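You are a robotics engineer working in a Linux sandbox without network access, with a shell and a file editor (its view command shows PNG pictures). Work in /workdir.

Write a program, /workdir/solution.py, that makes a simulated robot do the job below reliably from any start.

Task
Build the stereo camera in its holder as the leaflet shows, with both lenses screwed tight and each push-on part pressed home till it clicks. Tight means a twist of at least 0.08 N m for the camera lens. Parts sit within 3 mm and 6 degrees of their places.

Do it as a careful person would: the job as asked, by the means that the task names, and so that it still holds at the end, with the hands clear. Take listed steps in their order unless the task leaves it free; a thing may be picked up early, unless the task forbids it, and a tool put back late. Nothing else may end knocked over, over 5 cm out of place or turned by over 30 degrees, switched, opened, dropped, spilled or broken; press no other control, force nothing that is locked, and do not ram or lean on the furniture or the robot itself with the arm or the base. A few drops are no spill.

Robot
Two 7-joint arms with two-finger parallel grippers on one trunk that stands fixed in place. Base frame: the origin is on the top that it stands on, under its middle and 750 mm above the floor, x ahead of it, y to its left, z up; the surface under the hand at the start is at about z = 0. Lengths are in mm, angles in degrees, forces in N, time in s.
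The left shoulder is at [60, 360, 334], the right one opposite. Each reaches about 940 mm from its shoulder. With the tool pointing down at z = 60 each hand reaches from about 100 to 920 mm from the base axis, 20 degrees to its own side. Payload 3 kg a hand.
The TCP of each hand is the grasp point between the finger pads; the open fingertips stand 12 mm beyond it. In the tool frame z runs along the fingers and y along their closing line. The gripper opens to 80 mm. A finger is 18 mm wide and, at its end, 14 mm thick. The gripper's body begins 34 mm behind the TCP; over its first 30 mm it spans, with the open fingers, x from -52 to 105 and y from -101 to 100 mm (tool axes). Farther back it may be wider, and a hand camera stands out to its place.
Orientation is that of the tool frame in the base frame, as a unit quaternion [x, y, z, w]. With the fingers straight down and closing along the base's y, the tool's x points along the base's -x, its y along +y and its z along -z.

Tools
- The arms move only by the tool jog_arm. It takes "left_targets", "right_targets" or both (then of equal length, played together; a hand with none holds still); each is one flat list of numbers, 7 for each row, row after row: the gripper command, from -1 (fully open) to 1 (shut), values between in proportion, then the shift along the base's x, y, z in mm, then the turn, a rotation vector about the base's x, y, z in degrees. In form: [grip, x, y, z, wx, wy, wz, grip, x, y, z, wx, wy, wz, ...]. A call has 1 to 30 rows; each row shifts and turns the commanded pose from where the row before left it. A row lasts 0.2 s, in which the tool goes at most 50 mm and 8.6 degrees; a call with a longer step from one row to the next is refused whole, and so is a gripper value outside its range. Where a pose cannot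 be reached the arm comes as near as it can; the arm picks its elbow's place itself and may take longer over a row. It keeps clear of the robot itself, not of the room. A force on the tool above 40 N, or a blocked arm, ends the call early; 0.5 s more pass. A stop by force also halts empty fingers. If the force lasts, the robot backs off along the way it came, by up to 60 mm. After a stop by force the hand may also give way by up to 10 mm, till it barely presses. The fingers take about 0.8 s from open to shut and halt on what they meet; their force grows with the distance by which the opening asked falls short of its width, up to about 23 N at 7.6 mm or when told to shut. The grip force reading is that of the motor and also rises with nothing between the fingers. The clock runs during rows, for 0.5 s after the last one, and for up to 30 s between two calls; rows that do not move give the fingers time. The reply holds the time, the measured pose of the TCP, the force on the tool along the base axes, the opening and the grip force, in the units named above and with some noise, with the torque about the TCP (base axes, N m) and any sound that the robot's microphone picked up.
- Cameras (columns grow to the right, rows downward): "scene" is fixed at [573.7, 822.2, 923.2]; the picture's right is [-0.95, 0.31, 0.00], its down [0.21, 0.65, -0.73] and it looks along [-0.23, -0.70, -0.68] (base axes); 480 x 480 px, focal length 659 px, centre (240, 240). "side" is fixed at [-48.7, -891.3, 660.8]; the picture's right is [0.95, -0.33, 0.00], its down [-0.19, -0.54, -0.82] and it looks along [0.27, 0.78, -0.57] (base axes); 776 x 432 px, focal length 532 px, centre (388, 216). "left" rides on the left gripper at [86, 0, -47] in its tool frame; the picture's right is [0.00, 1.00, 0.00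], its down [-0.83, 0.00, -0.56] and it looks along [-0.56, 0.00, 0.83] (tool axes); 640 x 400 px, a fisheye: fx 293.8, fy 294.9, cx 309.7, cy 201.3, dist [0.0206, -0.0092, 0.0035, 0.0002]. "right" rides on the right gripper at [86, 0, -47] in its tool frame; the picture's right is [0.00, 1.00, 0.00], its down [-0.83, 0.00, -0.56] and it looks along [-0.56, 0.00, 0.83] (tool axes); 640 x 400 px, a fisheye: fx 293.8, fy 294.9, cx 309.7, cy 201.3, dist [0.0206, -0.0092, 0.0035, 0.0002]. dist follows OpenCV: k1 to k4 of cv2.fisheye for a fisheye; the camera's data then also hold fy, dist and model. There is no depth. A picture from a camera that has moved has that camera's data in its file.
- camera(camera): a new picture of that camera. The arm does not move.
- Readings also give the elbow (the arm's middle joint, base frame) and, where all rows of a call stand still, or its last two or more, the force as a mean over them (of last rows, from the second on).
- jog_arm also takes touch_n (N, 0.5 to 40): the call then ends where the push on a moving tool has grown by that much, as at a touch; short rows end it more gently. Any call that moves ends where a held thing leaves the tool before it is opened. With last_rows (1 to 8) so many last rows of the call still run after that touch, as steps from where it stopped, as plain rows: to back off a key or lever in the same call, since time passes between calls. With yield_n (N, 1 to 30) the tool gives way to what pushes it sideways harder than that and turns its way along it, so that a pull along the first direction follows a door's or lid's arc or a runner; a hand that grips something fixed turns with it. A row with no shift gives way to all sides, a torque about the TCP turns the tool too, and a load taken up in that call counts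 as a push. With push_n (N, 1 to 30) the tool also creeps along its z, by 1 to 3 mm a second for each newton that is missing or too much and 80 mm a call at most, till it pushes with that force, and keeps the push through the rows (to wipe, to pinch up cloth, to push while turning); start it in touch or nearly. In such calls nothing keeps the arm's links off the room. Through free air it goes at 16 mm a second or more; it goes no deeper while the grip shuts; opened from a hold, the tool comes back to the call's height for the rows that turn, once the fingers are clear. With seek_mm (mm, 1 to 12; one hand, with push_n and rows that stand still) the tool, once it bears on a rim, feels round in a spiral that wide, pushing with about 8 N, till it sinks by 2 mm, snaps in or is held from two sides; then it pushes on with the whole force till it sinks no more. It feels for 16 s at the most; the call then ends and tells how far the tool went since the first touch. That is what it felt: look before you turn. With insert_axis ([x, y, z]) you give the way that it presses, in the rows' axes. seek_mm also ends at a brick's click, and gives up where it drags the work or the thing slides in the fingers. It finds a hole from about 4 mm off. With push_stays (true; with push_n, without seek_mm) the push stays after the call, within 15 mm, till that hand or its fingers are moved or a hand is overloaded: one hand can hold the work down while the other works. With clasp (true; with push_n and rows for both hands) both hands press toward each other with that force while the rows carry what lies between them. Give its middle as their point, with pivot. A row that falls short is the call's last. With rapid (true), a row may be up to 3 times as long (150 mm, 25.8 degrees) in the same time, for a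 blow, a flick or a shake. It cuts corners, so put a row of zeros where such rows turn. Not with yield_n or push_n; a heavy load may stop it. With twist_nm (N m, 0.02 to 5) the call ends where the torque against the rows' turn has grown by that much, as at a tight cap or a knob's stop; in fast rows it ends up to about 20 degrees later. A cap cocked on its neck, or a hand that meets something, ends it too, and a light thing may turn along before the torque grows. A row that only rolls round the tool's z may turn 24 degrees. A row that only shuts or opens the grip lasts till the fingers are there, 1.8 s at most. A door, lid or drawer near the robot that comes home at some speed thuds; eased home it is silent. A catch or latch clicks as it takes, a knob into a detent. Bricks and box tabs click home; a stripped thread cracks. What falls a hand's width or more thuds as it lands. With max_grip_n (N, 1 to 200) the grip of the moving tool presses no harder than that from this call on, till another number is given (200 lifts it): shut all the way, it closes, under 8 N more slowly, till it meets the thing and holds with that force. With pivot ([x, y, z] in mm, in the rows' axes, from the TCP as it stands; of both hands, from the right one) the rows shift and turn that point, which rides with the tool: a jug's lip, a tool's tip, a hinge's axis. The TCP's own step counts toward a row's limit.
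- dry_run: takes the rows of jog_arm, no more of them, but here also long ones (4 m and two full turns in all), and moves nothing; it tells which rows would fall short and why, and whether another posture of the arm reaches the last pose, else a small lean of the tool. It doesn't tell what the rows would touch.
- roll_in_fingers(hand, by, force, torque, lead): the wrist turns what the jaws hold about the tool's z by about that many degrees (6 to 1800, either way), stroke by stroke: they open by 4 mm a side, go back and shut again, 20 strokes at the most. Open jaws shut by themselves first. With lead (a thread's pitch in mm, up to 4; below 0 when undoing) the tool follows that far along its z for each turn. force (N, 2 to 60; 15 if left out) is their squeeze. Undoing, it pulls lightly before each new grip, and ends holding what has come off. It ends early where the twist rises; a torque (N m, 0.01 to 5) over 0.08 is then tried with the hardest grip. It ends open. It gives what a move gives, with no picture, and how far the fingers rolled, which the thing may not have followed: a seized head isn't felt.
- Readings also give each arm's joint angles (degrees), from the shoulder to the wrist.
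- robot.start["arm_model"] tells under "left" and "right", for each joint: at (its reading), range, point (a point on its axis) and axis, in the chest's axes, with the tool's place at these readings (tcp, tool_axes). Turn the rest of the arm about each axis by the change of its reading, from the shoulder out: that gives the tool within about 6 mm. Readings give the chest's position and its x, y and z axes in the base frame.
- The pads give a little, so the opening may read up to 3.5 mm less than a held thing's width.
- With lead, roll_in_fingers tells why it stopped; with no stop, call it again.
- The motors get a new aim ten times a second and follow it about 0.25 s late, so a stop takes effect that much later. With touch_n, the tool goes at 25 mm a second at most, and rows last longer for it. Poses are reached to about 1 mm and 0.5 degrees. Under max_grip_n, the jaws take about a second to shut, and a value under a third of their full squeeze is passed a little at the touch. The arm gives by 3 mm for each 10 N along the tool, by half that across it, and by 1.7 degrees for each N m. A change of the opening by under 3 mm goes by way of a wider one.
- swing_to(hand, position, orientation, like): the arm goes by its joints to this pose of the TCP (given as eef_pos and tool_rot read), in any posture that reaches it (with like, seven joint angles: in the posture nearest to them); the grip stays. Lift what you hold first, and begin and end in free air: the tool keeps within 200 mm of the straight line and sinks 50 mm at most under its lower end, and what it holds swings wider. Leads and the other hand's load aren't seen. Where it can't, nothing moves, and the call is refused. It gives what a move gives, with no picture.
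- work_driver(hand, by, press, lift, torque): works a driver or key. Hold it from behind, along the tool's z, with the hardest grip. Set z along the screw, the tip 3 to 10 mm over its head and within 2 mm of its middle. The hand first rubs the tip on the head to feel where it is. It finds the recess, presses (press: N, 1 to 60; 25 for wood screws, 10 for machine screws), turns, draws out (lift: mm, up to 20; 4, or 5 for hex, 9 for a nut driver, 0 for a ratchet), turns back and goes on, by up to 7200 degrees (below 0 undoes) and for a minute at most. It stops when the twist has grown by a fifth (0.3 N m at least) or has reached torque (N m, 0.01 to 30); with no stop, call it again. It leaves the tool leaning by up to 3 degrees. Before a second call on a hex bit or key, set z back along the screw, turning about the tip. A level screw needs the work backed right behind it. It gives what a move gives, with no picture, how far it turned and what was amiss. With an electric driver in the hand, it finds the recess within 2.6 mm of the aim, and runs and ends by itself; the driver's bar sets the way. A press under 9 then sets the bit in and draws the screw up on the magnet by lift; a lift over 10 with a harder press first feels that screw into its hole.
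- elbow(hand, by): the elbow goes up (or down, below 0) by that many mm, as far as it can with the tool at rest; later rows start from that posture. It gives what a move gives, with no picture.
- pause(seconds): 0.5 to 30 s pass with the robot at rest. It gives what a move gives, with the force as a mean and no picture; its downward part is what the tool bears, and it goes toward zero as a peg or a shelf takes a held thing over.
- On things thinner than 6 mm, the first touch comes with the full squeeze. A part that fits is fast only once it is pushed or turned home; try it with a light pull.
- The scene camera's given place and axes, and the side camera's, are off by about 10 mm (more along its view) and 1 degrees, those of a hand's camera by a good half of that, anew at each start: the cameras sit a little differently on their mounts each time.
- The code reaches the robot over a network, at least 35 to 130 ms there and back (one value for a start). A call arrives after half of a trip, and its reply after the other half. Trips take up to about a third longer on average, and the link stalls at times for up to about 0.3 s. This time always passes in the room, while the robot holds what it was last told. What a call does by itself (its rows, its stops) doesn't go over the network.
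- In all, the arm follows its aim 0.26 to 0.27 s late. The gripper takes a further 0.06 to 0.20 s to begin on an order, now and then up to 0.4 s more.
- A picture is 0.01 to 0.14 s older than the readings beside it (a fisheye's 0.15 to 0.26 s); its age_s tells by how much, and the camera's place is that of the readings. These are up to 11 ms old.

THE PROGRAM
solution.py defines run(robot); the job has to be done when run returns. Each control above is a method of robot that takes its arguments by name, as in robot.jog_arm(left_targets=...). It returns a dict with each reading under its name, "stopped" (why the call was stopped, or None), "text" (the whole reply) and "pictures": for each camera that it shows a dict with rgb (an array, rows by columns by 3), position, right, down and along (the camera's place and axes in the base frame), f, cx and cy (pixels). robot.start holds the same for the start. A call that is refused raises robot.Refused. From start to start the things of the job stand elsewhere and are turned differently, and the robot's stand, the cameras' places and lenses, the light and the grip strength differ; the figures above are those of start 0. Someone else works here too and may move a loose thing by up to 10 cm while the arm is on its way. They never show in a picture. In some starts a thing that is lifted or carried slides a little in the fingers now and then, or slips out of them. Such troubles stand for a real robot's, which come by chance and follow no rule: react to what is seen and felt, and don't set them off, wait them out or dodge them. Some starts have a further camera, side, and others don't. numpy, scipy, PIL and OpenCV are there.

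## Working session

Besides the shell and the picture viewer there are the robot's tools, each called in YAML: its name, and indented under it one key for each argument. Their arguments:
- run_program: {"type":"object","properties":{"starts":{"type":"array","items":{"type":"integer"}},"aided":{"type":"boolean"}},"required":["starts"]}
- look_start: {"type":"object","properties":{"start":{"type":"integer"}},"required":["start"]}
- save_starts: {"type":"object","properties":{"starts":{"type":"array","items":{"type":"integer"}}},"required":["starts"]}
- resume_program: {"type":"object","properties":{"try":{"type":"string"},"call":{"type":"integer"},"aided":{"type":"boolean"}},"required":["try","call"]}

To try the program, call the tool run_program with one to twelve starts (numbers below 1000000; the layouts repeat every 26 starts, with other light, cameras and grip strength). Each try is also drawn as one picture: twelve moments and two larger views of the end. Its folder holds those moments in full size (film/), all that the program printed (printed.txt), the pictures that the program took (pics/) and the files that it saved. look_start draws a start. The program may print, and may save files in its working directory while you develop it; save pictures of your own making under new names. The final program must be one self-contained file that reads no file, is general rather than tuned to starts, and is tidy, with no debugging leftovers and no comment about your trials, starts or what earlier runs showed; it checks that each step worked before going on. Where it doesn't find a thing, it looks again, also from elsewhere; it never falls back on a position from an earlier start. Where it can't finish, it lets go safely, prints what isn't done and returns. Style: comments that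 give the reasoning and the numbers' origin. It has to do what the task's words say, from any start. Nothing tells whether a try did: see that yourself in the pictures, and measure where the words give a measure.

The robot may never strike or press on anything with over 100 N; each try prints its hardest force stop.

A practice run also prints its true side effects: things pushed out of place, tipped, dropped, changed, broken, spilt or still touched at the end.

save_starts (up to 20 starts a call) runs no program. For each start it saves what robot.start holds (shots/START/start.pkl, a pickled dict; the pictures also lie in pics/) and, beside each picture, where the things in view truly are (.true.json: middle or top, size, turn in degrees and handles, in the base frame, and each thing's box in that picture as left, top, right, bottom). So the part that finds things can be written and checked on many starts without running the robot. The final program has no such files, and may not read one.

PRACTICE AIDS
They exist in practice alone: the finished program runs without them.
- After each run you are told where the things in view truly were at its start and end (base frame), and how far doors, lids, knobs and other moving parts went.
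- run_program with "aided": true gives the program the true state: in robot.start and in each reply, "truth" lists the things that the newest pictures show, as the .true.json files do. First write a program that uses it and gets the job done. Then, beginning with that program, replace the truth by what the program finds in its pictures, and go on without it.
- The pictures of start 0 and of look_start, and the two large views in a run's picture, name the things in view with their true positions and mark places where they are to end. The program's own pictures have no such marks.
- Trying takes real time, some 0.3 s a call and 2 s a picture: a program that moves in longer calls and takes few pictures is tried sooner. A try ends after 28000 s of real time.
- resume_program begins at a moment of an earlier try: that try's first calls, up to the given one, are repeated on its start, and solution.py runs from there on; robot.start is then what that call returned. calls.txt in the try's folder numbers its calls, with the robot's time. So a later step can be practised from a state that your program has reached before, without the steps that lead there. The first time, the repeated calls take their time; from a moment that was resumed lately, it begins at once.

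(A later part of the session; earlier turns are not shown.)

run_program:
  starts: [96,97,98,99,100,101,102,103,105,116,117,121]
  aided: true

```text
start 96: the program ran to its end; ended at 1192 s after 666 calls; force stops 0; side effects: none; picture: runs/028_start96/film.png
truly, at the start (base frame, mm): heat sink middle [187.0, 204.0, 7.0], turned -84.0 degrees; image sensor middle [272.0, 102.0, 6.0], turned -97.0 degrees; lens mount middle [357.0, 120.0, 9.0], turned -106.0 degrees; image sensor middle [288.0, 204.0, 6.0], turned -124.0 degrees; lens mount middle [360.0, 239.0, 9.0], turned -89.0 degrees; tracking marker middle [399.0, -399.0, 25.0], turned -97.0 degrees; tracking marker middle [394.0, -435.0, 25.0], turned -97.0 degrees; tracking marker middle [390.0, -471.0, 25.0], turned -97.0 degrees; tracking marker middle [386.0, -507.0, 25.0], turned -97.0 degrees; processor module middle [173.0, 133.0, 10.0], turned -80.0 degrees; pattern projector middle [116.0, 221.0, 17.0], turned -118.0 degrees; camera lens middle [413.0, -285.0, 29.0], turned -97.0 degrees; camera lens middle [406.0, -345.0, 29.0], turned -97.0 degrees; camera cover middle [371.0, -56.0, 22.0], turned -85.0 degrees; lens hood middle [291.0, -339.0, 15.0], turned -77.0 degrees; work lamp middle [188.0, -340.0, 9.0], turned -74.0 degrees
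truly, at the end (base frame, mm): heat sink middle [250.0, -110.0, 39.0], turned -23.0 degrees; image sensor middle [251.0, -35.0, 26.0], turned -90.0 degrees; image sensor middle [250.0, -185.0, 26.0], turned -90.0 degrees; lens mount middle [250.0, -185.0, 40.0], turned -89.0 degrees; tracking marker middle [232.0, -231.0, 65.0], turned -142.0 degrees; tracking marker middle [234.0, 11.0, 65.0], turned 52.0 degrees; tracking marker middle [267.0, -232.0, 65.0], turned -38.0 degrees; tracking marker middle [267.0, 10.0, 65.0], turned 8.0 degrees; processor module middle [250.0, -110.0, 30.0], turned -90.0 degrees; pattern projector middle [250.0, -110.0, 49.0], turned -58.0 degrees; camera lens middle [250.0, -185.0, 61.0], turned -111.0 degrees; camera lens middle [250.0, -35.0, 61.0], turned -66.0 degrees; camera cover middle [250.0, -110.0, 42.0], turned -90.0 degrees; lens hood middle [250.0, -185.0, 71.0], turned -77.0 degrees; work lamp middle [250.0, -78.0, 65.0], turned 0.0 degrees; lens hood middle [250.0, -35.0, 71.0], turned -6.0 degrees

start 97: the program ran to its end; ended at 1114 s after 553 calls; force stops 0; side effects: none; picture: runs/028_start97/film.png
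truly, at the start (base frame, mm): heat sink middle [139.0, 226.0, 7.0], turned -86.0 degrees; image sensor middle [281.0, 205.0, 6.0], turned -90.0 degrees; lens mount middle [347.0, 220.0, 9.0], turned -93.0 degrees; image sensor middle [302.0, 329.0, 6.0], turned -74.0 degrees; lens mount middle [374.0, 280.0, 9.0], turned -94.0 degrees; tracking marker middle [388.0, -318.0, 25.0], turned -85.0 degrees; tracking marker middle [392.0, -354.0, 25.0], turned -85.0 degrees; tracking marker middle [395.0, -390.0, 25.0], turned -85.0 degrees; tracking marker middle [398.0, -426.0, 25.0], turned -85.0 degrees; processor module middle [207.0, 235.0, 10.0], turned -111.0 degrees; pattern projector middle [294.0, 265.0, 17.0], turned -106.0 degrees; camera lens middle [378.0, -204.0, 29.0], turned -85.0 degrees; camera lens middle [384.0, -263.0, 29.0], turned -85.0 degrees; camera cover middle [363.0, 13.0, 22.0], turned -94.0 degrees; lens hood middle [279.0, -231.0, 15.0], turned -70.0 degrees; work lamp middle [300.0, -288.0, 9.0], turned -71.0 degrees
truly, at the end (base frame, mm): heat sink middle [249.0, -11.0, 39.0], turned -146.0 degrees; image sensor middle [250.0, -86.0, 26.0], turned -90.0 degrees; lens mount middle [249.0, 65.0, 40.0], turned -89.0 degrees; image sensor middle [250.0, 64.0, 26.0], turned -90.0 degrees; lens mount middle [249.0, -85.0, 40.0], turned -88.0 degrees; tracking marker middle [267.0, 111.0, 65.0], turned 20.0 degrees; tracking marker middle [232.0, -132.0, 65.0], turned -115.0 degrees; tracking marker middle [267.0, -132.0, 65.0], turned -115.0 degrees; tracking marker middle [232.0, 110.0, 65.0], turned 95.0 degrees; processor module middle [250.0, -10.0, 30.0], turned -90.0 degrees; pattern projector middle [250.0, -10.0, 49.0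], turned -136.0 degrees; camera lens middle [249.0, -85.0, 61.0], turned -84.0 degrees; camera lens middle [249.0, 65.0, 61.0], turned -84.0 degrees; camera cover middle [250.0, -10.0, 42.0], turned -90.0 degrees; lens hood middle [250.0, -85.0, 71.0], turned -54.0 degrees; work lamp middle [250.0, -42.0, 65.0], turned -56.0 degrees

start 98: the program ran to its end; ended at 1299 s after 722 calls; force stops 0; side effects: none; picture: runs/028_start98/film.png
truly, at the start (base frame, mm): heat sink middle [93.0, 208.0, 7.0], turned -112.0 degrees; image sensor middle [260.0, 246.0, 6.0], turned -87.0 degrees; lens mount middle [372.0, 228.0, 9.0], turned -84.0 degrees; image sensor middle [301.0, 328.0, 6.0], turned -102.0 degrees; lens mount middle [386.0, 341.0, 9.0], turned -95.0 degrees; tracking marker middle [430.0, -289.0, 25.0], turned -82.0 degrees; tracking marker middle [435.0, -325.0, 25.0], turned -82.0 degrees; tracking marker middle [440.0, -361.0, 25.0], turned -82.0 degrees; tracking marker middle [445.0, -396.0, 25.0], turned -82.0 degrees; processor module middle [177.0, 258.0, 10.0], turned -111.0 degrees; pattern projector middle [227.0, 350.0, 17.0], turned -78.0 degrees; camera lens middle [415.0, -175.0, 29.0], turned -82.0 degrees; camera lens middle [423.0, -235.0, 29.0], turned -82.0 degrees; camera cover middle [378.0, 36.0, 22.0], turned -100.0 degrees; lens hood middle [312.0, -255.0, 15.0], turned -101.0 degrees; work lamp middle [103.0, -238.0, 9.0], turned -73.0 degrees
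truly, at the end (base frame, mm): image sensor middle [250.0, 65.0, 26.0], turned -90.0 degrees; lens mount middle [250.0, -84.0, 40.0], turned -88.0 degrees; image sensor middle [249.0, -85.0, 26.0], turned -90.0 degrees; lens mount middle [250.0, 65.0, 40.0], turned -88.0 degrees; tracking marker middle [232.0, 112.0, 65.0], turned 68.0 degrees; tracking marker middle [266.0, 111.0, 65.0], turned 6.0 degrees; tracking marker middle [233.0, -130.0, 65.0], turned -158.0 degrees; tracking marker middle [267.0, -131.0, 65.0], turned 67.0 degrees; processor module middle [250.0, -10.0, 30.0], turned -90.0 degrees; pattern projector middle [250.0, -10.0, 49.0], turned -168.0 degrees; camera lens middle [250.0, -84.0, 61.0], turned -81.0 degrees; camera lens middle [250.0, 65.0, 61.0], turned -95.0 degrees; camera cover middle [250.0, -10.0, 42.0], turned -90.0 degrees; lens hood middle [250.0, -85.0, 71.0], turned -84.0 degrees; work lamp middle [250.0, -42.0, 65.0], turned -88.0 degrees; lens hood middle [249.0, 66.0, 71.0], turned -70.0 degrees
the fingers met something on their way down to the tracking marker; looking again

start 99: the program ran to its end; ended at 1302 s after 683 calls; force stops 0; side effects: none; picture: runs/028_start99/film.png
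truly, at the start (base frame, mm): heat sink middle [263.0, 566.0, 7.0], turned -83.0 degrees; image sensor middle [252.0, 412.0, 6.0], turned -91.0 degrees; lens mount middle [353.0, 435.0, 9.0], turned -87.0 degrees; image sensor middle [260.0, 496.0, 6.0], turned -86.0 degrees; lens mount middle [364.0, 516.0, 9.0], turned -68.0 degrees; tracking marker middle [387.0, -122.0, 25.0], turned -95.0 degrees; tracking marker middle [383.0, -158.0, 25.0], turned -95.0 degrees; tracking marker middle [380.0, -194.0, 25.0], turned -95.0 degrees; tracking marker middle [377.0, -230.0, 25.0], turned -95.0 degrees; processor module middle [186.0, 434.0, 10.0], turned -112.0 degrees; pattern projector middle [124.0, 504.0, 17.0], turned -81.0 degrees; camera lens middle [397.0, -8.0, 29.0], turned -95.0 degrees; camera lens middle [391.0, -67.0, 29.0], turned -95.0 degrees; camera cover middle [351.0, 245.0, 22.0], turned -92.0 degrees; lens hood middle [169.0, 15.0, 15.0], turned -72.0 degrees; work lamp middle [293.0, -64.0, 9.0], turned -97.0 degrees
truly, at the end (base frame, mm): heat sink middle [249.0, 189.0, 39.0], turned 172.0 degrees; image sensor middle [250.0, 265.0, 26.0], turned -90.0 degrees; lens mount middle [250.0, 115.0, 40.0], turned -88.0 degrees; image sensor middle [250.0, 115.0, 26.0], turned -90.0 degrees; lens mount middle [250.0, 265.0, 40.0], turned -89.0 degrees; tracking marker middle [232.0, 310.0, 65.0], turned -50.0 degrees; tracking marker middle [267.0, 310.0, 65.0], turned -111.0 degrees; tracking marker middle [233.0, 69.0, 65.0], turned -80.0 degrees; tracking marker middle [267.0, 68.0, 65.0], turned -65.0 degrees; processor module middle [250.0, 190.0, 30.0], turned -90.0 degrees; pattern projector middle [250.0, 190.0, 49.0], turned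 176.0 degrees; camera lens middle [250.0, 265.0, 61.0], turned -34.0 degrees; camera lens middle [250.0, 115.0, 61.0], turned -63.0 degrees; camera cover middle [250.0, 190.0, 42.0], turned -90.0 degrees; lens hood middle [250.0, 115.0, 71.0], turned -42.0 degrees; work lamp middle [250.0, 158.0, 66.0], turned -93.0 degrees
the processor module is no longer where it was; looking again

start 100: the program ran to its end; ended at 1298 s after 707 calls; force stops 0; side effects: none; picture: runs/028_start100/film.png
truly, at the start (base frame, mm): heat sink middle [136.0, 192.0, 7.0], turned -118.0 degrees; image sensor middle [262.0, 110.0, 6.0], turned -68.0 degrees; lens mount middle [419.0, 122.0, 9.0], turned -103.0 degrees; image sensor middle [250.0, 195.0, 6.0], turned -92.0 degrees; lens mount middle [405.0, 202.0, 9.0], turned -75.0 degrees; tracking marker middle [420.0, -403.0, 25.0], turned -84.0 degrees; tracking marker middle [424.0, -439.0, 25.0], turned -84.0 degrees; tracking marker middle [428.0, -475.0, 25.0], turned -84.0 degrees; tracking marker middle [432.0, -510.0, 25.0], turned -84.0 degrees; processor module middle [148.0, 26.0, 10.0], turned -103.0 degrees; pattern projector middle [151.0, 245.0, 17.0], turned -126.0 degrees; camera lens middle [409.0, -288.0, 29.0], turned -84.0 degrees; camera lens middle [415.0, -348.0, 29.0], turned -84.0 degrees; camera cover middle [381.0, -55.0, 22.0], turned -96.0 degrees; lens hood middle [283.0, -350.0, 15.0], turned -73.0 degrees; work lamp middle [165.0, -289.0, 9.0], turned -91.0 degrees
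truly, at the end (base frame, mm): heat sink middle [251.0, -111.0, 39.0], turned -29.0 degrees; image sensor middle [250.0, -185.0, 26.0], turned -90.0 degrees; lens mount middle [251.0, -35.0, 40.0], turned -89.0 degrees; image sensor middle [251.0, -35.0, 26.0], turned -90.0 degrees; lens mount middle [250.0, -185.0, 40.0], turned -89.0 degrees; tracking marker middle [233.0, -231.0, 65.0], turned -144.0 degrees; tracking marker middle [234.0, 10.0, 65.0], turned 20.0 degrees; tracking marker middle [267.0, -231.0, 65.0], turned 60.0 degrees; tracking marker middle [268.0, 11.0, 65.0], turned -24.0 degrees; processor module middle [250.0, -110.0, 30.0], turned -90.0 degrees; pattern projector middle [250.0, -110.0, 49.0], turned -79.0 degrees; camera lens middle [250.0, -185.0, 61.0], turned -97.0 degrees; camera lens middle [251.0, -35.0, 61.0], turned 7.0 degrees; camera cover middle [250.0, -110.0, 42.0], turned -90.0 degrees; lens hood middle [250.0, -185.0, 71.0], turned -74.0 degrees; work lamp middle [250.0, -142.0, 66.0], turned 14.0 degrees

start 101: the program ran to its end; ended at 1119 s after 559 calls; force stops 0; side effects: none; picture: runs/028_start101/film.png
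truly, at the start (base frame, mm): heat sink middle [213.0, 316.0, 7.0], turned -124.0 degrees; image sensor middle [288.0, 246.0, 6.0], turned -93.0 degrees; lens mount middle [360.0, 237.0, 9.0], turned -67.0 degrees; image sensor middle [291.0, 315.0, 6.0], turned -100.0 degrees; lens mount middle [256.0, 375.0, 9.0], turned -91.0 degrees; tracking marker middle [373.0, -297.0, 25.0], turned -92.0 degrees; tracking marker middle [372.0, -333.0, 25.0], turned -92.0 degrees; tracking marker middle [371.0, -369.0, 25.0], turned -92.0 degrees; tracking marker middle [370.0, -405.0, 25.0], turned -92.0 degrees; processor module middle [187.0, 204.0, 10.0], turned -89.0 degrees; pattern projector middle [201.0, 410.0, 17.0], turned -83.0 degrees; camera lens middle [377.0, -182.0, 29.0], turned -92.0 degrees; camera lens middle [375.0, -242.0, 29.0], turned -92.0 degrees; camera cover middle [349.0, 35.0, 22.0], turned -93.0 degrees; lens hood middle [289.0, -227.0, 15.0], turned -101.0 degrees; work lamp middle [112.0, -128.0, 9.0], turned -108.0 degrees
truly, at the end (base frame, mm): heat sink middle [250.0, -11.0, 39.0], turned 132.0 degrees; image sensor middle [249.0, 64.0, 26.0], turned -90.0 degrees; lens mount middle [250.0, 65.0, 40.0], turned -89.0 degrees; image sensor middle [249.0, -85.0, 26.0], turned -90.0 degrees; lens mount middle [249.0, -85.0, 40.0], turned -89.0 degrees; tracking marker middle [232.0, -132.0, 65.0], turned -121.0 degrees; tracking marker middle [267.0, -132.0, 65.0], turned -47.0 degrees; tracking marker middle [233.0, 110.0, 65.0], turned 88.0 degrees; tracking marker middle [267.0, 111.0, 65.0], turned -47.0 degrees; processor module middle [250.0, -10.0, 30.0], turned -90.0 degrees; pattern projector middle [250.0, -10.0, 49.0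], turned -144.0 degrees; camera lens middle [249.0, -85.0, 61.0], turned -90.0 degrees; camera lens middle [250.0, 65.0, 61.0], turned -90.0 degrees; camera cover middle [250.0, -10.0, 42.0], turned -90.0 degrees; lens hood middle [250.0, -85.0, 71.0], turned -85.0 degrees; work lamp middle [250.0, 22.0, 65.0], turned -153.0 degrees

start 102: the program ran to its end; ended at 168 s after 62 calls; force stops 0; side effects: none; picture: runs/028_start102/film.png
truly, at the start (base frame, mm): heat sink middle [100.0, 243.0, 7.0], turned -117.0 degrees; image sensor middle [179.0, 254.0, 6.0], turned -83.0 degrees; lens mount middle [370.0, 253.0, 9.0], turned -94.0 degrees; image sensor middle [287.0, 248.0, 6.0], turned -69.0 degrees; lens mount middle [355.0, 353.0, 9.0], turned -80.0 degrees; tracking marker middle [435.0, -313.0, 25.0], turned -83.0 degrees; tracking marker middle [439.0, -349.0, 25.0], turned -83.0 degrees; tracking marker middle [443.0, -385.0, 25.0], turned -83.0 degrees; tracking marker middle [448.0, -421.0, 25.0], turned -83.0 degrees; processor module middle [154.0, 172.0, 10.0], turned -82.0 degrees; pattern projector middle [286.0, 419.0, 17.0], turned -81.0 degrees; camera lens middle [421.0, -199.0, 29.0], turned -83.0 degrees; camera lens middle [428.0, -259.0, 29.0], turned -83.0 degrees; camera cover middle [366.0, 56.0, 22.0], turned -100.0 degrees; lens hood middle [338.0, -137.0, 15.0], turned -93.0 degrees; work lamp middle [123.0, -225.0, 9.0], turned -74.0 degrees
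truly, at the end (base frame, mm): heat sink middle [100.0, 243.0, 7.0], turned -117.0 degrees; image sensor middle [179.0, 254.0, 6.0], turned -83.0 degrees; lens mount middle [370.0, 253.0, 9.0], turned -94.0 degrees; image sensor middle [287.0, 248.0, 6.0], turned -69.0 degrees; lens mount middle [355.0, 353.0, 9.0], turned -80.0 degrees; tracking marker middle [435.0, -313.0, 25.0], turned -83.0 degrees; tracking marker middle [439.0, -349.0, 25.0], turned -83.0 degrees; tracking marker middle [443.0, -385.0, 25.0], turned -83.0 degrees; tracking marker middle [448.0, -421.0, 25.0], turned -83.0 degrees; processor module middle [154.0, 172.0, 10.0], turned -82.0 degrees; pattern projector middle [286.0, 419.0, 17.0], turned -81.0 degrees; camera lens middle [421.0, -199.0, 29.0], turned -83.0 degrees; camera lens middle [428.0, -259.0, 29.0], turned -83.0 degrees; camera cover middle [366.0, 56.0, 22.0], turned -100.0 degrees; lens hood middle [338.0, -137.0, 15.0], turned -93.0 degrees; work lamp middle [123.0, -225.0, 9.0], turned -74.0 degrees

start 103: the program ran to its end; ended at 981 s after 491 calls; force stops 0; side effects: none; picture: runs/028_start103/film.png
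truly, at the start (base frame, mm): heat sink middle [191.0, 532.0, 7.0], turned -58.0 degrees; image sensor middle [310.0, 417.0, 6.0], turned -87.0 degrees; lens mount middle [381.0, 409.0, 9.0], turned -90.0 degrees; image sensor middle [315.0, 552.0, 6.0], turned -108.0 degrees; lens mount middle [369.0, 471.0, 9.0], turned -85.0 degrees; tracking marker middle [422.0, -91.0, 25.0], turned -87.0 degrees; tracking marker middle [424.0, -127.0, 25.0], turned -87.0 degrees; tracking marker middle [426.0, -163.0, 25.0], turned -87.0 degrees; tracking marker middle [427.0, -199.0, 25.0], turned -87.0 degrees; processor module middle [218.0, 449.0, 10.0], turned -83.0 degrees; pattern projector middle [265.0, 629.0, 17.0], turned -53.0 degrees; camera lens middle [417.0, 23.0, 29.0], turned -87.0 degrees; camera lens middle [420.0, -36.0, 29.0], turned -87.0 degrees; camera cover middle [377.0, 231.0, 22.0], turned -89.0 degrees; lens hood middle [353.0, -8.0, 15.0], turned -88.0 degrees; work lamp middle [136.0, -74.0, 9.0], turned -119.0 degrees
truly, at the end (base frame, mm): heat sink middle [250.0, 190.0, 39.0], turned -163.0 degrees; image sensor middle [249.0, 266.0, 26.0], turned -90.0 degrees; lens mount middle [249.0, 115.0, 40.0], turned -90.0 degrees; image sensor middle [249.0, 116.0, 26.0], turned -90.0 degrees; lens mount middle [249.0, 265.0, 40.0], turned -89.0 degrees; tracking marker middle [422.0, -91.0, 25.0], turned -87.0 degrees; tracking marker middle [424.0, -127.0, 25.0], turned -87.0 degrees; tracking marker middle [426.0, -163.0, 25.0], turned -87.0 degrees; tracking marker middle [427.0, -199.0, 25.0], turned -87.0 degrees; processor module middle [250.0, 191.0, 30.0], turned -90.0 degrees; pattern projector middle [250.0, 191.0, 49.0], turned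 -158.0 degrees; camera lens middle [249.0, 265.0, 61.0], turned -28.0 degrees; camera lens middle [249.0, 115.0, 61.0], turned -59.0 degrees; camera cover middle [250.0, 191.0, 42.0], turned -90.0 degrees; lens hood middle [353.0, -8.0, 15.0], turned -88.0 degrees; work lamp middle [250.0, 159.0, 65.0], turned -75.0 degrees

start 105: the program ran to its end; ended at 227 s after 115 calls; force stops 0; side effects: none; picture: runs/028_start105/film.png
truly, at the start (base frame, mm): heat sink middle [135.0, 547.0, 7.0], turned -96.0 degrees; image sensor middle [259.0, 432.0, 6.0], turned -91.0 degrees; lens mount middle [372.0, 424.0, 9.0], turned -93.0 degrees; image sensor middle [325.0, 544.0, 6.0], turned -84.0 degrees; lens mount middle [355.0, 482.0, 9.0], turned -83.0 degrees; tracking marker middle [422.0, -100.0, 25.0], turned -90.0 degrees; tracking marker middle [422.0, -136.0, 25.0], turned -90.0 degrees; tracking marker middle [422.0, -172.0, 25.0], turned -90.0 degrees; tracking marker middle [422.0, -208.0, 25.0], turned -90.0 degrees; processor module middle [181.0, 400.0, 10.0], turned -126.0 degrees; pattern projector middle [233.0, 587.0, 17.0], turned -67.0 degrees; camera lens middle [422.0, 15.0, 29.0], turned -90.0 degrees; camera lens middle [422.0, -45.0, 29.0], turned -90.0 degrees; camera cover middle [350.0, 237.0, 22.0], turned -91.0 degrees; lens hood middle [157.0, 53.0, 15.0], turned -87.0 degrees; work lamp middle [154.0, -29.0, 9.0], turned -86.0 degrees
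truly, at the end (base frame, mm): heat sink middle [135.0, 547.0, 7.0], turned -96.0 degrees; image sensor middle [259.0, 432.0, 6.0], turned -91.0 degrees; lens mount middle [372.0, 424.0, 9.0], turned -93.0 degrees; image sensor middle [325.0, 544.0, 6.0], turned -84.0 degrees; lens mount middle [355.0, 482.0, 9.0], turned -83.0 degrees; tracking marker middle [422.0, -100.0, 25.0], turned -90.0 degrees; tracking marker middle [422.0, -136.0, 25.0], turned -90.0 degrees; tracking marker middle [422.0, -172.0, 25.0], turned -90.0 degrees; tracking marker middle [422.0, -208.0, 25.0], turned -90.0 degrees; processor module middle [249.0, 190.0, 30.0], turned -90.0 degrees; pattern projector middle [268.0, 609.0, 9.0], turned -59.0 degrees; camera lens middle [422.0, 15.0, 29.0], turned -90.0 degrees; camera lens middle [422.0, -45.0, 29.0], turned -90.0 degrees; camera cover middle [350.0, 237.0, 22.0], turned -91.0 degrees; lens hood middle [157.0, 53.0, 15.0], turned -87.0 degrees; work lamp middle [154.0, -29.0, 9.0], turned -86.0 degrees

start 116: the program ran to its end; ended at 1348 s after 703 calls; force stops 0; side effects: none; picture: runs/028_start116/film.png
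truly, at the start (base frame, mm): heat sink middle [174.0, 531.0, 7.0], turned -56.0 degrees; image sensor middle [271.0, 430.0, 6.0], turned -98.0 degrees; lens mount middle [360.0, 440.0, 9.0], turned -87.0 degrees; image sensor middle [258.0, 519.0, 6.0], turned -66.0 degrees; lens mount middle [350.0, 545.0, 9.0], turned -89.0 degrees; tracking marker middle [424.0, -101.0, 25.0], turned -75.0 degrees; tracking marker middle [434.0, -135.0, 25.0], turned -75.0 degrees; tracking marker middle [443.0, -170.0, 25.0], turned -75.0 degrees; tracking marker middle [453.0, -205.0, 25.0], turned -75.0 degrees; processor module middle [176.0, 406.0, 10.0], turned -93.0 degrees; pattern projector middle [188.0, 473.0, 17.0], turned -68.0 degrees; camera lens middle [394.0, 10.0, 29.0], turned -75.0 degrees; camera lens middle [409.0, -48.0, 29.0], turned -75.0 degrees; camera cover middle [372.0, 249.0, 22.0], turned -90.0 degrees; lens hood middle [282.0, -31.0, 15.0], turned -103.0 degrees; work lamp middle [81.0, 49.0, 9.0], turned -121.0 degrees
truly, at the end (base frame, mm): heat sink middle [249.0, 191.0, 39.0], turned -161.0 degrees; image sensor middle [249.0, 266.0, 26.0], turned -90.0 degrees; lens mount middle [250.0, 115.0, 40.0], turned -89.0 degrees; image sensor middle [250.0, 115.0, 26.0], turned -90.0 degrees; lens mount middle [250.0, 265.0, 40.0], turned -90.0 degrees; tracking marker middle [267.0, 311.0, 65.0], turned -75.0 degrees; tracking marker middle [233.0, 311.0, 65.0], turned 90.0 degrees; tracking marker middle [233.0, 70.0, 65.0], turned 30.0 degrees; tracking marker middle [261.0, 67.0, 64.0], turned -132.0 degrees; processor module middle [250.0, 190.0, 30.0], turned -90.0 degrees; pattern projector middle [250.0, 190.0, 49.0], turned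 -173.0 degrees; camera lens middle [250.0, 265.0, 61.0], turned -30.0 degrees; camera lens middle [250.0, 115.0, 61.0], turned -59.0 degrees; camera cover middle [250.0, 190.0, 42.0], turned -90.0 degrees; lens hood middle [249.0, 265.0, 71.0], turned -58.0 degrees; work lamp middle [249.0, 222.0, 65.0], turned -166.0 degrees

start 117: the program ran to its end; ended at 85 s after 38 calls; force stops 0; side effects: none; picture: runs/028_start117/film.png
truly, at the start (base frame, mm): heat sink middle [68.0, 192.0, 7.0], turned -112.0 degrees; image sensor middle [253.0, 88.0, 6.0], turned -74.0 degrees; lens mount middle [335.0, 73.0, 9.0], turned -98.0 degrees; image sensor middle [225.0, 157.0, 6.0], turned -94.0 degrees; lens mount middle [301.0, 171.0, 9.0], turned -101.0 degrees; tracking marker middle [365.0, -477.0, 25.0], turned -103.0 degrees; tracking marker middle [357.0, -512.0, 25.0], turned -103.0 degrees; tracking marker middle [349.0, -547.0, 25.0], turned -103.0 degrees; tracking marker middle [341.0, -582.0, 25.0], turned -103.0 degrees; processor module middle [133.0, 85.0, 10.0], turned -59.0 degrees; pattern projector middle [147.0, 231.0, 17.0], turned -89.0 degrees; camera lens middle [392.0, -365.0, 29.0], turned -103.0 degrees; camera lens middle [378.0, -423.0, 29.0], turned -103.0 degrees; camera cover middle [298.0, -103.0, 22.0], turned -91.0 degrees; lens hood middle [226.0, -397.0, 15.0], turned -63.0 degrees; work lamp middle [282.0, -313.0, 9.0], turned -79.0 degrees
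truly, at the end (base frame, mm): heat sink middle [68.0, 192.0, 7.0], turned -112.0 degrees; image sensor middle [253.0, 88.0, 6.0], turned -74.0 degrees; lens mount middle [335.0, 73.0, 9.0], turned -98.0 degrees; image sensor middle [225.0, 157.0, 6.0], turned -94.0 degrees; lens mount middle [301.0, 171.0, 9.0], turned -101.0 degrees; tracking marker middle [365.0, -477.0, 25.0], turned -103.0 degrees; tracking marker middle [357.0, -512.0, 25.0], turned -103.0 degrees; tracking marker middle [349.0, -547.0, 25.0], turned -103.0 degrees; tracking marker middle [341.0, -582.0, 25.0], turned -103.0 degrees; processor module middle [133.0, 85.0, 10.0], turned -59.0 degrees; pattern projector middle [147.0, 231.0, 17.0], turned -89.0 degrees; camera lens middle [392.0, -365.0, 29.0], turned -103.0 degrees; camera lens middle [378.0, -423.0, 29.0], turned -103.0 degrees; camera cover middle [298.0, -103.0, 22.0], turned -91.0 degrees; lens hood middle [226.0, -397.0, 15.0], turned -63.0 degrees; work lamp middle [282.0, -313.0, 9.0], turned -79.0 degrees

start 121: the program ran to its end; ended at 327 s after 152 calls; force stops 0; side effects: none; picture: runs/028_start121/film.png
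truly, at the start (base frame, mm): heat sink middle [51.0, 185.0, 7.0], turned -98.0 degrees; image sensor middle [135.0, 123.0, 6.0], turned -120.0 degrees; lens mount middle [368.0, 91.0, 9.0], turned -86.0 degrees; image sensor middle [209.0, 81.0, 6.0], turned -109.0 degrees; lens mount middle [313.0, 162.0, 9.0], turned -101.0 degrees; tracking marker middle [356.0, -472.0, 25.0], turned -107.0 degrees; tracking marker middle [345.0, -506.0, 25.0], turned -107.0 degrees; tracking marker middle [334.0, -540.0, 25.0], turned -107.0 degrees; tracking marker middle [323.0, -575.0, 25.0], turned -107.0 degrees; processor module middle [91.0, -11.0, 10.0], turned -70.0 degrees; pattern projector middle [189.0, 158.0, 17.0], turned -71.0 degrees; camera lens middle [390.0, -362.0, 29.0], turned -107.0 degrees; camera lens middle [372.0, -419.0, 29.0], turned -107.0 degrees; camera cover middle [306.0, -95.0, 22.0], turned -89.0 degrees; lens hood middle [254.0, -400.0, 15.0], turned -100.0 degrees; work lamp middle [173.0, -358.0, 9.0], turned -88.0 degrees
truly, at the end (base frame, mm): heat sink middle [51.0, 185.0, 7.0], turned -98.0 degrees; image sensor middle [135.0, 123.0, 6.0], turned -120.0 degrees; lens mount middle [368.0, 91.0, 9.0], turned -86.0 degrees; image sensor middle [209.0, 81.0, 6.0], turned -109.0 degrees; lens mount middle [313.0, 162.0, 9.0], turned -101.0 degrees; tracking marker middle [356.0, -472.0, 25.0], turned -107.0 degrees; tracking marker middle [345.0, -506.0, 25.0], turned -107.0 degrees; tracking marker middle [334.0, -540.0, 25.0], turned -107.0 degrees; tracking marker middle [323.0, -575.0, 25.0], turned -107.0 degrees; processor module middle [200.0, -159.0, 30.0], turned -90.0 degrees; pattern projector middle [200.0, -159.0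, 49.0], turned -57.0 degrees; camera lens middle [390.0, -362.0, 29.0], turned -107.0 degrees; camera lens middle [372.0, -419.0, 29.0], turned -107.0 degrees; camera cover middle [306.0, -95.0, 22.0], turned -89.0 degrees; lens hood middle [254.0, -400.0, 15.0], turned -100.0 degrees; work lamp middle [173.0, -358.0, 9.0], turned -88.0 degrees
```

```bash
cd /workdir; cat > dev/summ.sh <<'EOF'
#!/bin/bash
for d in runs/$1_*; do echo "== $d $(grep -h REAL $d/spy.txt) dry $(grep -c ' dry ' $d/spy.txt)"; grep -h "SLID\|SCREW\|DONE\|^[A-Za-z]*\(Error\|Trouble\|Lost\)\|slipped\|thud\|left the\|leaves" $d/spy.txt | cut -c1-230; done
EOF
chmod +x dev/summ.sh; dev/summ.sh 028
```

```text
== runs/028_start100    # REAL 1433 cpu 104 dry 169
   # SCREW l y55 t0 s0 h32 o16 c0.4 120
   # SCREWED 1093.0 2
   # SCREW r y60 t0 s0 h32 o16 c0.4 120
   # SCREWED 1093.0 2
   # SLID [ 1.37  0.07 -1.09]
   # DONE
== runs/028_start101    # REAL 1255 cpu 80 dry 90
   # SCREW r y64 t0 s0 h32 o16 c0.4 120
   # SCREWED 1090.0 2
   # SCREW l y57 t0 s0 h32 o16 c0.4 120
   # SCREWED 1045.0 2
   # DONE
== runs/028_start102    # REAL 334 cpu 66 dry 8
    try: B.build(); say('DONE')
== runs/028_start103    # REAL 1106 cpu 73 dry 97
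   # SCREW r y136 t0 s0 h32 o16 c0.9 120
   # SCREWED 1091.0 2
   # SCREW r y66 t0 s0 h32 o16 c0.4 120
   # SCREWED 1084.0 2
    try: B.build(); say('DONE')
== runs/028_start105    # REAL 377 cpu 51 dry 32
113 jog l 26 g1.00  t226 [315.3 516.3  76.5] yaw36 tip30 F [0.5 1.4 0.4] w 0.0 q [-58   8  24 154  -3  49   6] stopped in row 8 (left hand): the held thing left the tool; the commanded p
    try: B.build(); say('DONE')
<run_path>.Trouble: the left hand was stopped on its way: stopped in row 8 (left hand): the held thing left the tool; the commanded pose is now the measured one
== runs/028_start116    # REAL 1448 cpu 101 dry 184
   # SLID [-1.99  0.03  4.66]
   # SCREW r y136 t0 s0 h32 o16 c0.9 120
   # SCREWED 1051.0 2
   # SCREW r y66 t0 s0 h32 o16 c0.4 120
   # SCREWED 1083.0 2
   # SLID [-3.82 -0.05  3.54]
    try: B.build(); say('DONE')
== runs/028_start117    # REAL 134 cpu 20 dry 6
    try: B.build(); say('DONE')
== runs/028_start121    # REAL 484 cpu 71 dry 35
    try: B.build(); say('DONE')
== runs/028_start96    # REAL 1360 cpu 104 dry 159
   # SCREW l y56 t0 s0 h32 o16 c0.4 120
   # SCREWED 1052.0 2
   # SCREW r y60 t0 s0 h32 o16 c0.4 120
   # SCREWED 1044.0 2
   # SLID [-5.11  0.17  2.52]
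   # DONE
== runs/028_start97    # REAL 1229 cpu 76 dry 86
   # SLID [ 1.23  0.03 -0.87]
   # SLID [-0.36  0.02  4.75]
   # SCREW r y64 t0 s0 h32 o16 c0.4 120
   # SCREWED 1094.0 2
   # SCREW l y57 t0 s0 h32 o16 c0.4 120
   # SCREWED 1094.0 2
   # DONE
== runs/028_start98    # REAL 1512 cpu 117 dry 183
   # SLID [-0.09  0.05  0.56]
   # SCREW r y64 t0 s0 h32 o16 c0.4 120
   # SCREWED 1093.0 2
   # SCREW l y57 t0 s0 h32 o16 c0.4 120
   # SCREWED 1084.0 2
   # SLID [-3.51  0.23  5.1 ]
   # DONE
== runs/028_start99    # REAL 1404 cpu 108 dry 147
   # SCREW r y136 t0 s0 h32 o16 c0.9 120
   # SCREWED 1044.0 2
   # SCREW r y66 t0 s0 h32 o16 c0.4 120
   # SCREWED 1084.0 2
   # SLID [ 1.28  0.02 -1.08]
   # SLID [ 1.17  0.   -0.95]
   # DONE
```

```bash
cd /workdir; for s in 102 103 117 121; do echo "=== $s"; grep -B7 "# FAILED" runs/028_start$s/spy.txt | cut -c1-250; grep -A40 "# FAILED" runs/028_start$s/spy.txt | grep "in [a-z_]*$\|Trouble\|Error" | sed 's/.*line [0-9]*, in//' | tr '\n' ' '; echo; done
```

```text
=== 102
54 camera right
55 jog r 13 g0.90  t139 [ 340.2 -279.6  312.8] yaw0 tip34 F [0.2 0.6 0.1] w 4.5 q [ -1 -22  12 142   9  93   6] 
56 camera right
57 jog r 14 g0.90  t142 [430.8 -30.9 307.8] yaw-0 tip34 F [-0.4  1.  -0.5] w 4.5 q [ 11  10  25 109  15  90  33] 
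58 camera right
59 jog r 11 g0.90  t145 [217.7 -57.2 311.8] yaw-0 tip34 F [ 0.4 -0.1 -1.4] w 4.5 q [ 18 -24  28 143  33  88  31] 
60 camera right
   # FAILED Traceback (most recent call last):
 run  build  survey  find_loose_parts     raise Trouble("not to be seen: " + ", ".join(missing)) <run_path>.Trouble: not to be seen: heat sink 
=== 103
484 jog l 1 g0.20  t970 [249.2 223.5  72.1] yaw-60 tip30 F [ 0.9 -0.2 -0.2] w 31.6 q [-55  -4  98 166  -5  42 -15] 
485 jog l 3 g0.20  t972 [248.6 225.4 115.5] yaw-60 tip30 F [ 0.4 -0.4  0.3] w 31.6 q [-79  22 112 165 -33  59   6] 
486 camera left
   # SEATED work lamp gap -0.90 [-0.13  0.3  -0.8  -0.48 -1.54  0.  ] share 0.93 [0.34 0.25 0.84 0.92 1.09 2.  ]
487 jog l 30 g0.20  t979 [128.3 667.8 553.5] yaw75 tip3 F [-1.1 -0.4 -0.5] w 31.6 q [-154   77  146  114  -42  132   62] 
488 jog l 5 g0.20  t981 [ 59.5 679.1 601.8] yaw90 tip0 F [ 0.2  0.2 -0.9] w 31.6 q [-155   77  151  105  -46  140   69] 
489 swing_to REFUSED it found no way there; nothing moved
   # FAILED Traceback (most recent call last):
 run  build  do_step  next_move  first_reachable  reachable  park_both  park  straighten  call  call  _answer 
=== 117
30 jog r 25 g0.90  t72 [ 365.7 -453.5  600.2] yaw-17 tip-0 F [ 0.6 -0.1  0.6] w 4.6 q [-21 -37   3 113   1 103  -2] 
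31 dry left 20 every row is in reach
32 jog l 30 g0.90  t79 [325.7 -61.5 229.6] yaw-110 tip0 F [-0.4 -0.4  0. ] w 4.5 q [ 27   0  31 135   0  45 -52] 
33 jog l 9 g0.90  t82 [ 193.9 -164.7  128. ] yaw-140 tip-0 F [ 0.  -0.4  0.2] w 4.5 q [ 40  22  35 128 -20  36 -50] 
34 camera left
35 dry left 8 every row is in reach
36 jog l 15 g0.90  t84 [ 194.1 -153.   130.2] yaw-101 tip18 F [-0.9  0.   0.4] w 4.5 q [ 53  25  26 117 -20  59 -10] left hand out of reach, approached as far as the arm can: row 9 (row 9: the arm would meet the other arm; short by 1.0 mm and 5.0 deg
   # FAILED Traceback (most recent call last):
 run  build  survey  calibrate  travel  follow  jog  note     raise Trouble(f"the {self.name} arm doesn't reach where it has to go") <run_path>.Trouble: the left arm doesn't reach where it has to go 
=== 121
145 dry right 26 every row is in reach
146 dry right 24 every row is in reach
147 dry right 26 every row is in reach
   # PLAN heat sink [ 50.63 184.39] r y29 t-30 s0 h17 o16 c1.2 > r y139 t-30 s0 h17 o10 c2.2 [ 199.8  -159.63]
148 dry right 24 every row is in reach
149 jog r 30 g-0.20  t322 [407.1 -18.7 199.3] yaw66 tip-22 F [-1.3 -0.2 -0.3] w 48.5 q [ -5  -4  53 150  41  15 -56] 
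150 jog r 20 g-0.20  t327 [ 85.1 180.4  70.8] yaw116 tip-29 F [0.4 0.8 0.1] w 48.5 q [ 44  34  42 141  18 -12 -58] stopped in row 18 (right hand): the arm was blocked (arm near the robot's b
   # FAILED Traceback (most recent call last):
 run  build  do_step  carry_out  pick_up  travel  follow     raise Trouble(f"the {self.name} hand was stopped on its way: {self.reply['stopped']}") <run_path>.Trouble: the right hand was stopped on its way: stopped in row 18 (right hand): the arm was blocked (arm near the robot's body); the commanded pose is now the measured one 
```

```bash
cd /workdir; s=116; grep -B38 "# FAILED" runs/028_start$s/spy.txt | grep -v " dry "| cut -c1-200;  grep -A40 "# FAILED" runs/028_start$s/spy.txt | grep "Trouble"; echo; grep -h -B3 "SLID" runs/028_*/spy.txt | cut -c1-150
```

```text
   # PLAN tracking marker [ 452.37 -205.97] l y40 t0 s0 h29 o16 c0.3 > l y9 t0 s0 h29 o6 c1.4 [266.5  69.1]
677 jog l 30 g0.20  t1293 [611.5  88.8 299. ] yaw6 tip0 F [0.4 0.2 0.9] w 31.7 q [-19  19  50 106 -17  62  43] 
678 jog l 18 g0.20  t1298 [ 451.5 -204.5   79.5] yaw-15 tip-0 F [ 0.1 -0.1 -0.6] w 31.7 q [ 22  53  41  92 -42  52  63] 
679 camera left
   # locate tracking marker [ 453.5  -205.15] moved [1.13 0.82] yaw -0.0 share 0.95
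680 jog l 4 g0.20 {'touch_n': 6} t1299 [ 454.2 -205.9   61.3] yaw-15 tip0 F [0.  0.  0.6] w 31.7 q [ 23  55  40  90 -42  50  63] 
681 jog l 6 g0.20 {'touch_n': 6} t1301 [ 453.5 -206.1   35.2] yaw-15 tip-0 F [ 0.3  0.6 -0.1] w 31.7 q [ 24  57  38  89 -43  49  64] 
682 jog l 1 g1.00  t1302 [ 453.5 -206.1   35.4] yaw-15 tip-0 F [ 0.5 -0.1  0. ] w 14.3 q [ 24  57  38  89 -43  49  64] 
683 camera left
   # locate tracking marker [ 452.98 -206.15] moved [-0.52 -1.01] yaw -0.0 share 0.76
   # held [ 0.49 -0.18  0.4 ] [0.14 0.21 0.07]
   # bias [ 0.15  0.1  -0.22] [-0.    0.73  0.  ] share 0.83
685 jog l 17 g1.00  t1307 [267.9  66.6 100. ] yaw-45 tip0 F [0.4 0.4 0.3] w 14.3 q [-38  12  85 162 -35  21  34] 
686 camera left
   # truth in hand [ 0.42 -0.14  0.09] tilt 1 yaw -75
   # load [ 0.04  0.01 -0.07] [0.   0.15 0.  ] share 0.95
   # load [ 0.04  0.01 -0.07] [0.   0.15 0.  ] share 0.95
   # refit camera cover [ 0.41 -0.52  0.45 -0.05] share 0.43 [0.19 0.16 0.18 0.1 ]
687 jog l 1 g1.00  t1308 [266.4  68.6  97.4] yaw-45 tip0 F [-0.6  0.4  0.2] w 14.3 q [-37  12  83 162 -36  20  34] 
688 jog l 2 g1.00 {'touch_n': 5} t1309 [265.8  69.4  93.1] yaw-45 tip0 F [0.2 0.6 0.2] w 14.3 q [-33  12  78 162 -36  19  35] 
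689 jog l 2 g1.00 {'touch_n': 5} t1310 [266.   68.4  88.5] yaw-45 tip0 F [ 0.2 -0.1  0.3] w 14.3 q [-27  12  73 161 -38  19  36] 
690 jog l 5 g1.00 {'touch_n': 5} t1312 [266.7  67.6  85.3] yaw-45 tip0 F [ 0.3 -1.1  0.9] w 14.3 q [-24  12  69 161 -39  18  37] stopped in row 3 (left hand): the force on the tool changed by as much 
691 jog l 4 g1.00 {'touch_n': 5} t1313 [266.5  68.   85.2] yaw-45 tip0 F [0.3 0.5 1.8] w 14.3 q [-24  12  69 161 -39  18  37] stopped in row 2 (left hand): the force on the tool changed by as much as 
692 jog l 4 g1.00 {'touch_n': 5} t1314 [266.6  67.8  85.2] yaw-45 tip0 F [-0.2  0.2  1.2] w 14.3 q [-24  12  69 161 -39  18  37] stopped in row 2 (left hand): the force on the tool changed by as much 
693 jog l 10 g1.00 {'push_n': 8, 'seek_mm': 4, 'insert_axis': [0, 0, -1]} t1331 [263.3  63.6  77.5] yaw-45 tip0 F [ 1.6 -0.9  8.8] w 14.2 q [-15  13  61 160 -42  18  40] the left tool went since the f
694 jog l 2 g1.00 {'touch_n': 5} t1332 [263.   64.2  76.4] yaw-45 tip0 F [ 0.5 -0.1  0.1] w 14.2 q [-14  13  60 160 -42  17  41] stopped in row 2 (left hand): the force on the tool changed by as much 
695 jog l 6 g1.00 {'touch_n': 14.0} t1334 [264.6  62.8  71.8] yaw-45 tip0 F [ 3.1 -3.   9.9] w 14.3 q [-12  15  56 159 -45  17  43] 
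   # sunk gap -3.60 off [-1.7  -5.46] stalls 2
   # clicks 0
696 jog l 1 g0.45  t1336 [264.5  62.8  71.9] yaw-45 tip0 F [ 0.3  0.7 -0.1] w 22.5 q [-11  15  56 159 -45  17  43] 
697 jog l 3 g0.45  t1337 [263.1  65.3 112. ] yaw-45 tip0 F [0.3 0.2 0. ] w 22.5 q [-51  12  99 162 -32  23  34] 
698 camera left
   # SEATED tracking marker gap -3.60 [-0.03  0.01 -0.81  0.02 -0.17  0.  ] share 0.24 [0.36 0.37 1.06 1.51 1.54 2.  ]
699 jog l 30 g0.45  t1344 [245.3 631.  485.1] yaw58 tip-0 F [ 0.3 -0.2 -0.3] w 22.5 q [-146   78  140  128  -45  117   57] 
700 jog l 11 g0.45  t1347 [ 58.8 681.  599.9] yaw90 tip-0 F [ 0.1 -0.1  0.2] w 22.5 q [-157   76  151  105  -46  139   67] 
701 swing_to REFUSED it found no way there; nothing moved
   # FAILED Traceback (most recent call last):

   # truth in hand [ 0.19  0.46 -0.48] tilt 0 yaw 89
   # load [ 1.37  0.07 -1.09] [-0.   -2.29  0.  ] share 0.88
   # load [ 1.59  0.04 -0.73] [ 0.   -7.37  0.  ] share 0.83
   # SLID [ 1.37  0.07 -1.09]
--
   # truth in hand [-1.6  -0.38  5.1 ] tilt 1 yaw 0
   # load [-4.1   0.02  3.37] [-0.  -0.6 -0. ] share 0.46
   # load [-1.99  0.03  4.66] [ 0.   -0.33 -0.  ] share 0.96
   # SLID [-1.99  0.03  4.66]
--
   # truth in hand [-0.01  0.14  0.35] tilt 0 yaw 59
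   # load [-1.9  -0.05  1.92] [-0.   -3.13  0.  ] share 0.89
   # load [-3.82 -0.05  3.54] [-0.    0.88 -0.  ] share 0.98
   # SLID [-3.82 -0.05  3.54]
--
   # truth in hand [-3.85  0.19  2.05] tilt 1 yaw 84
   # load [-2.26  0.14  1.25] [0.  1.9 0. ] share 0.67
   # load [-5.11  0.17  2.52] [ 0.    4.13 -0.  ] share 0.75
   # SLID [-5.11  0.17  2.52]
--
   # truth in hand [-0.99 -0.29  0.17] tilt 1 yaw 74
   # load [ 1.23  0.03 -0.87] [-0.   -1.06  0.  ] share 0.95
   # load [ 1.36  0.02 -0.94] [ 0.   -1.15  0.  ] share 0.95
   # SLID [ 1.23  0.03 -0.87]
--
   # truth in hand [-0.74  0.5   4.76] tilt 2 yaw -0
   # load [-0.8   0.07  1.07] [-0.    1.31 -0.  ] share 0.26
   # load [-0.36  0.02  4.75] [-0.    2.35  0.  ] share 0.97
   # SLID [-0.36  0.02  4.75]
--
   # truth in hand [ 0.62 -0.33 -0.35] tilt 1 yaw -0
   # load [-0.09  0.05  0.56] [ 0.    3.99 -0.  ] share 0.67
   # load [-0.3   0.02  0.86] [0.  4.5 0. ] share 0.69
   # SLID [-0.09  0.05  0.56]
--
   # truth in hand [-1.73  0.04  3.59] tilt 2 yaw -84
   # load [0.02 0.17 0.6 ] [-0.    0.51  0.  ] share 0.35
   # load [-3.51  0.23  5.1 ] [0.   6.76 0.  ] share 0.93
   # SLID [-3.51  0.23  5.1 ]
--
   # truth in hand [-0.69 -0.67 -0.12] tilt 0 yaw 83
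   # load [ 1.28  0.02 -1.08] [-0. -2.  0.] share 0.86
   # load [ 1.45  0.01 -1.2 ] [-0.   -2.08 -0.  ] share 0.86
   # SLID [ 1.28  0.02 -1.08]
--
   # truth in hand [ 61.11 -16.47  20.53] tilt 6 yaw -78
   # load [ 1.17  0.   -0.95] [-0.   -1.66 -0.  ] share 0.88
   # load [ 1.3   0.   -1.04] [ 0.  -1.7  0. ] share 0.88
   # SLID [ 1.17  0.   -0.95]
```

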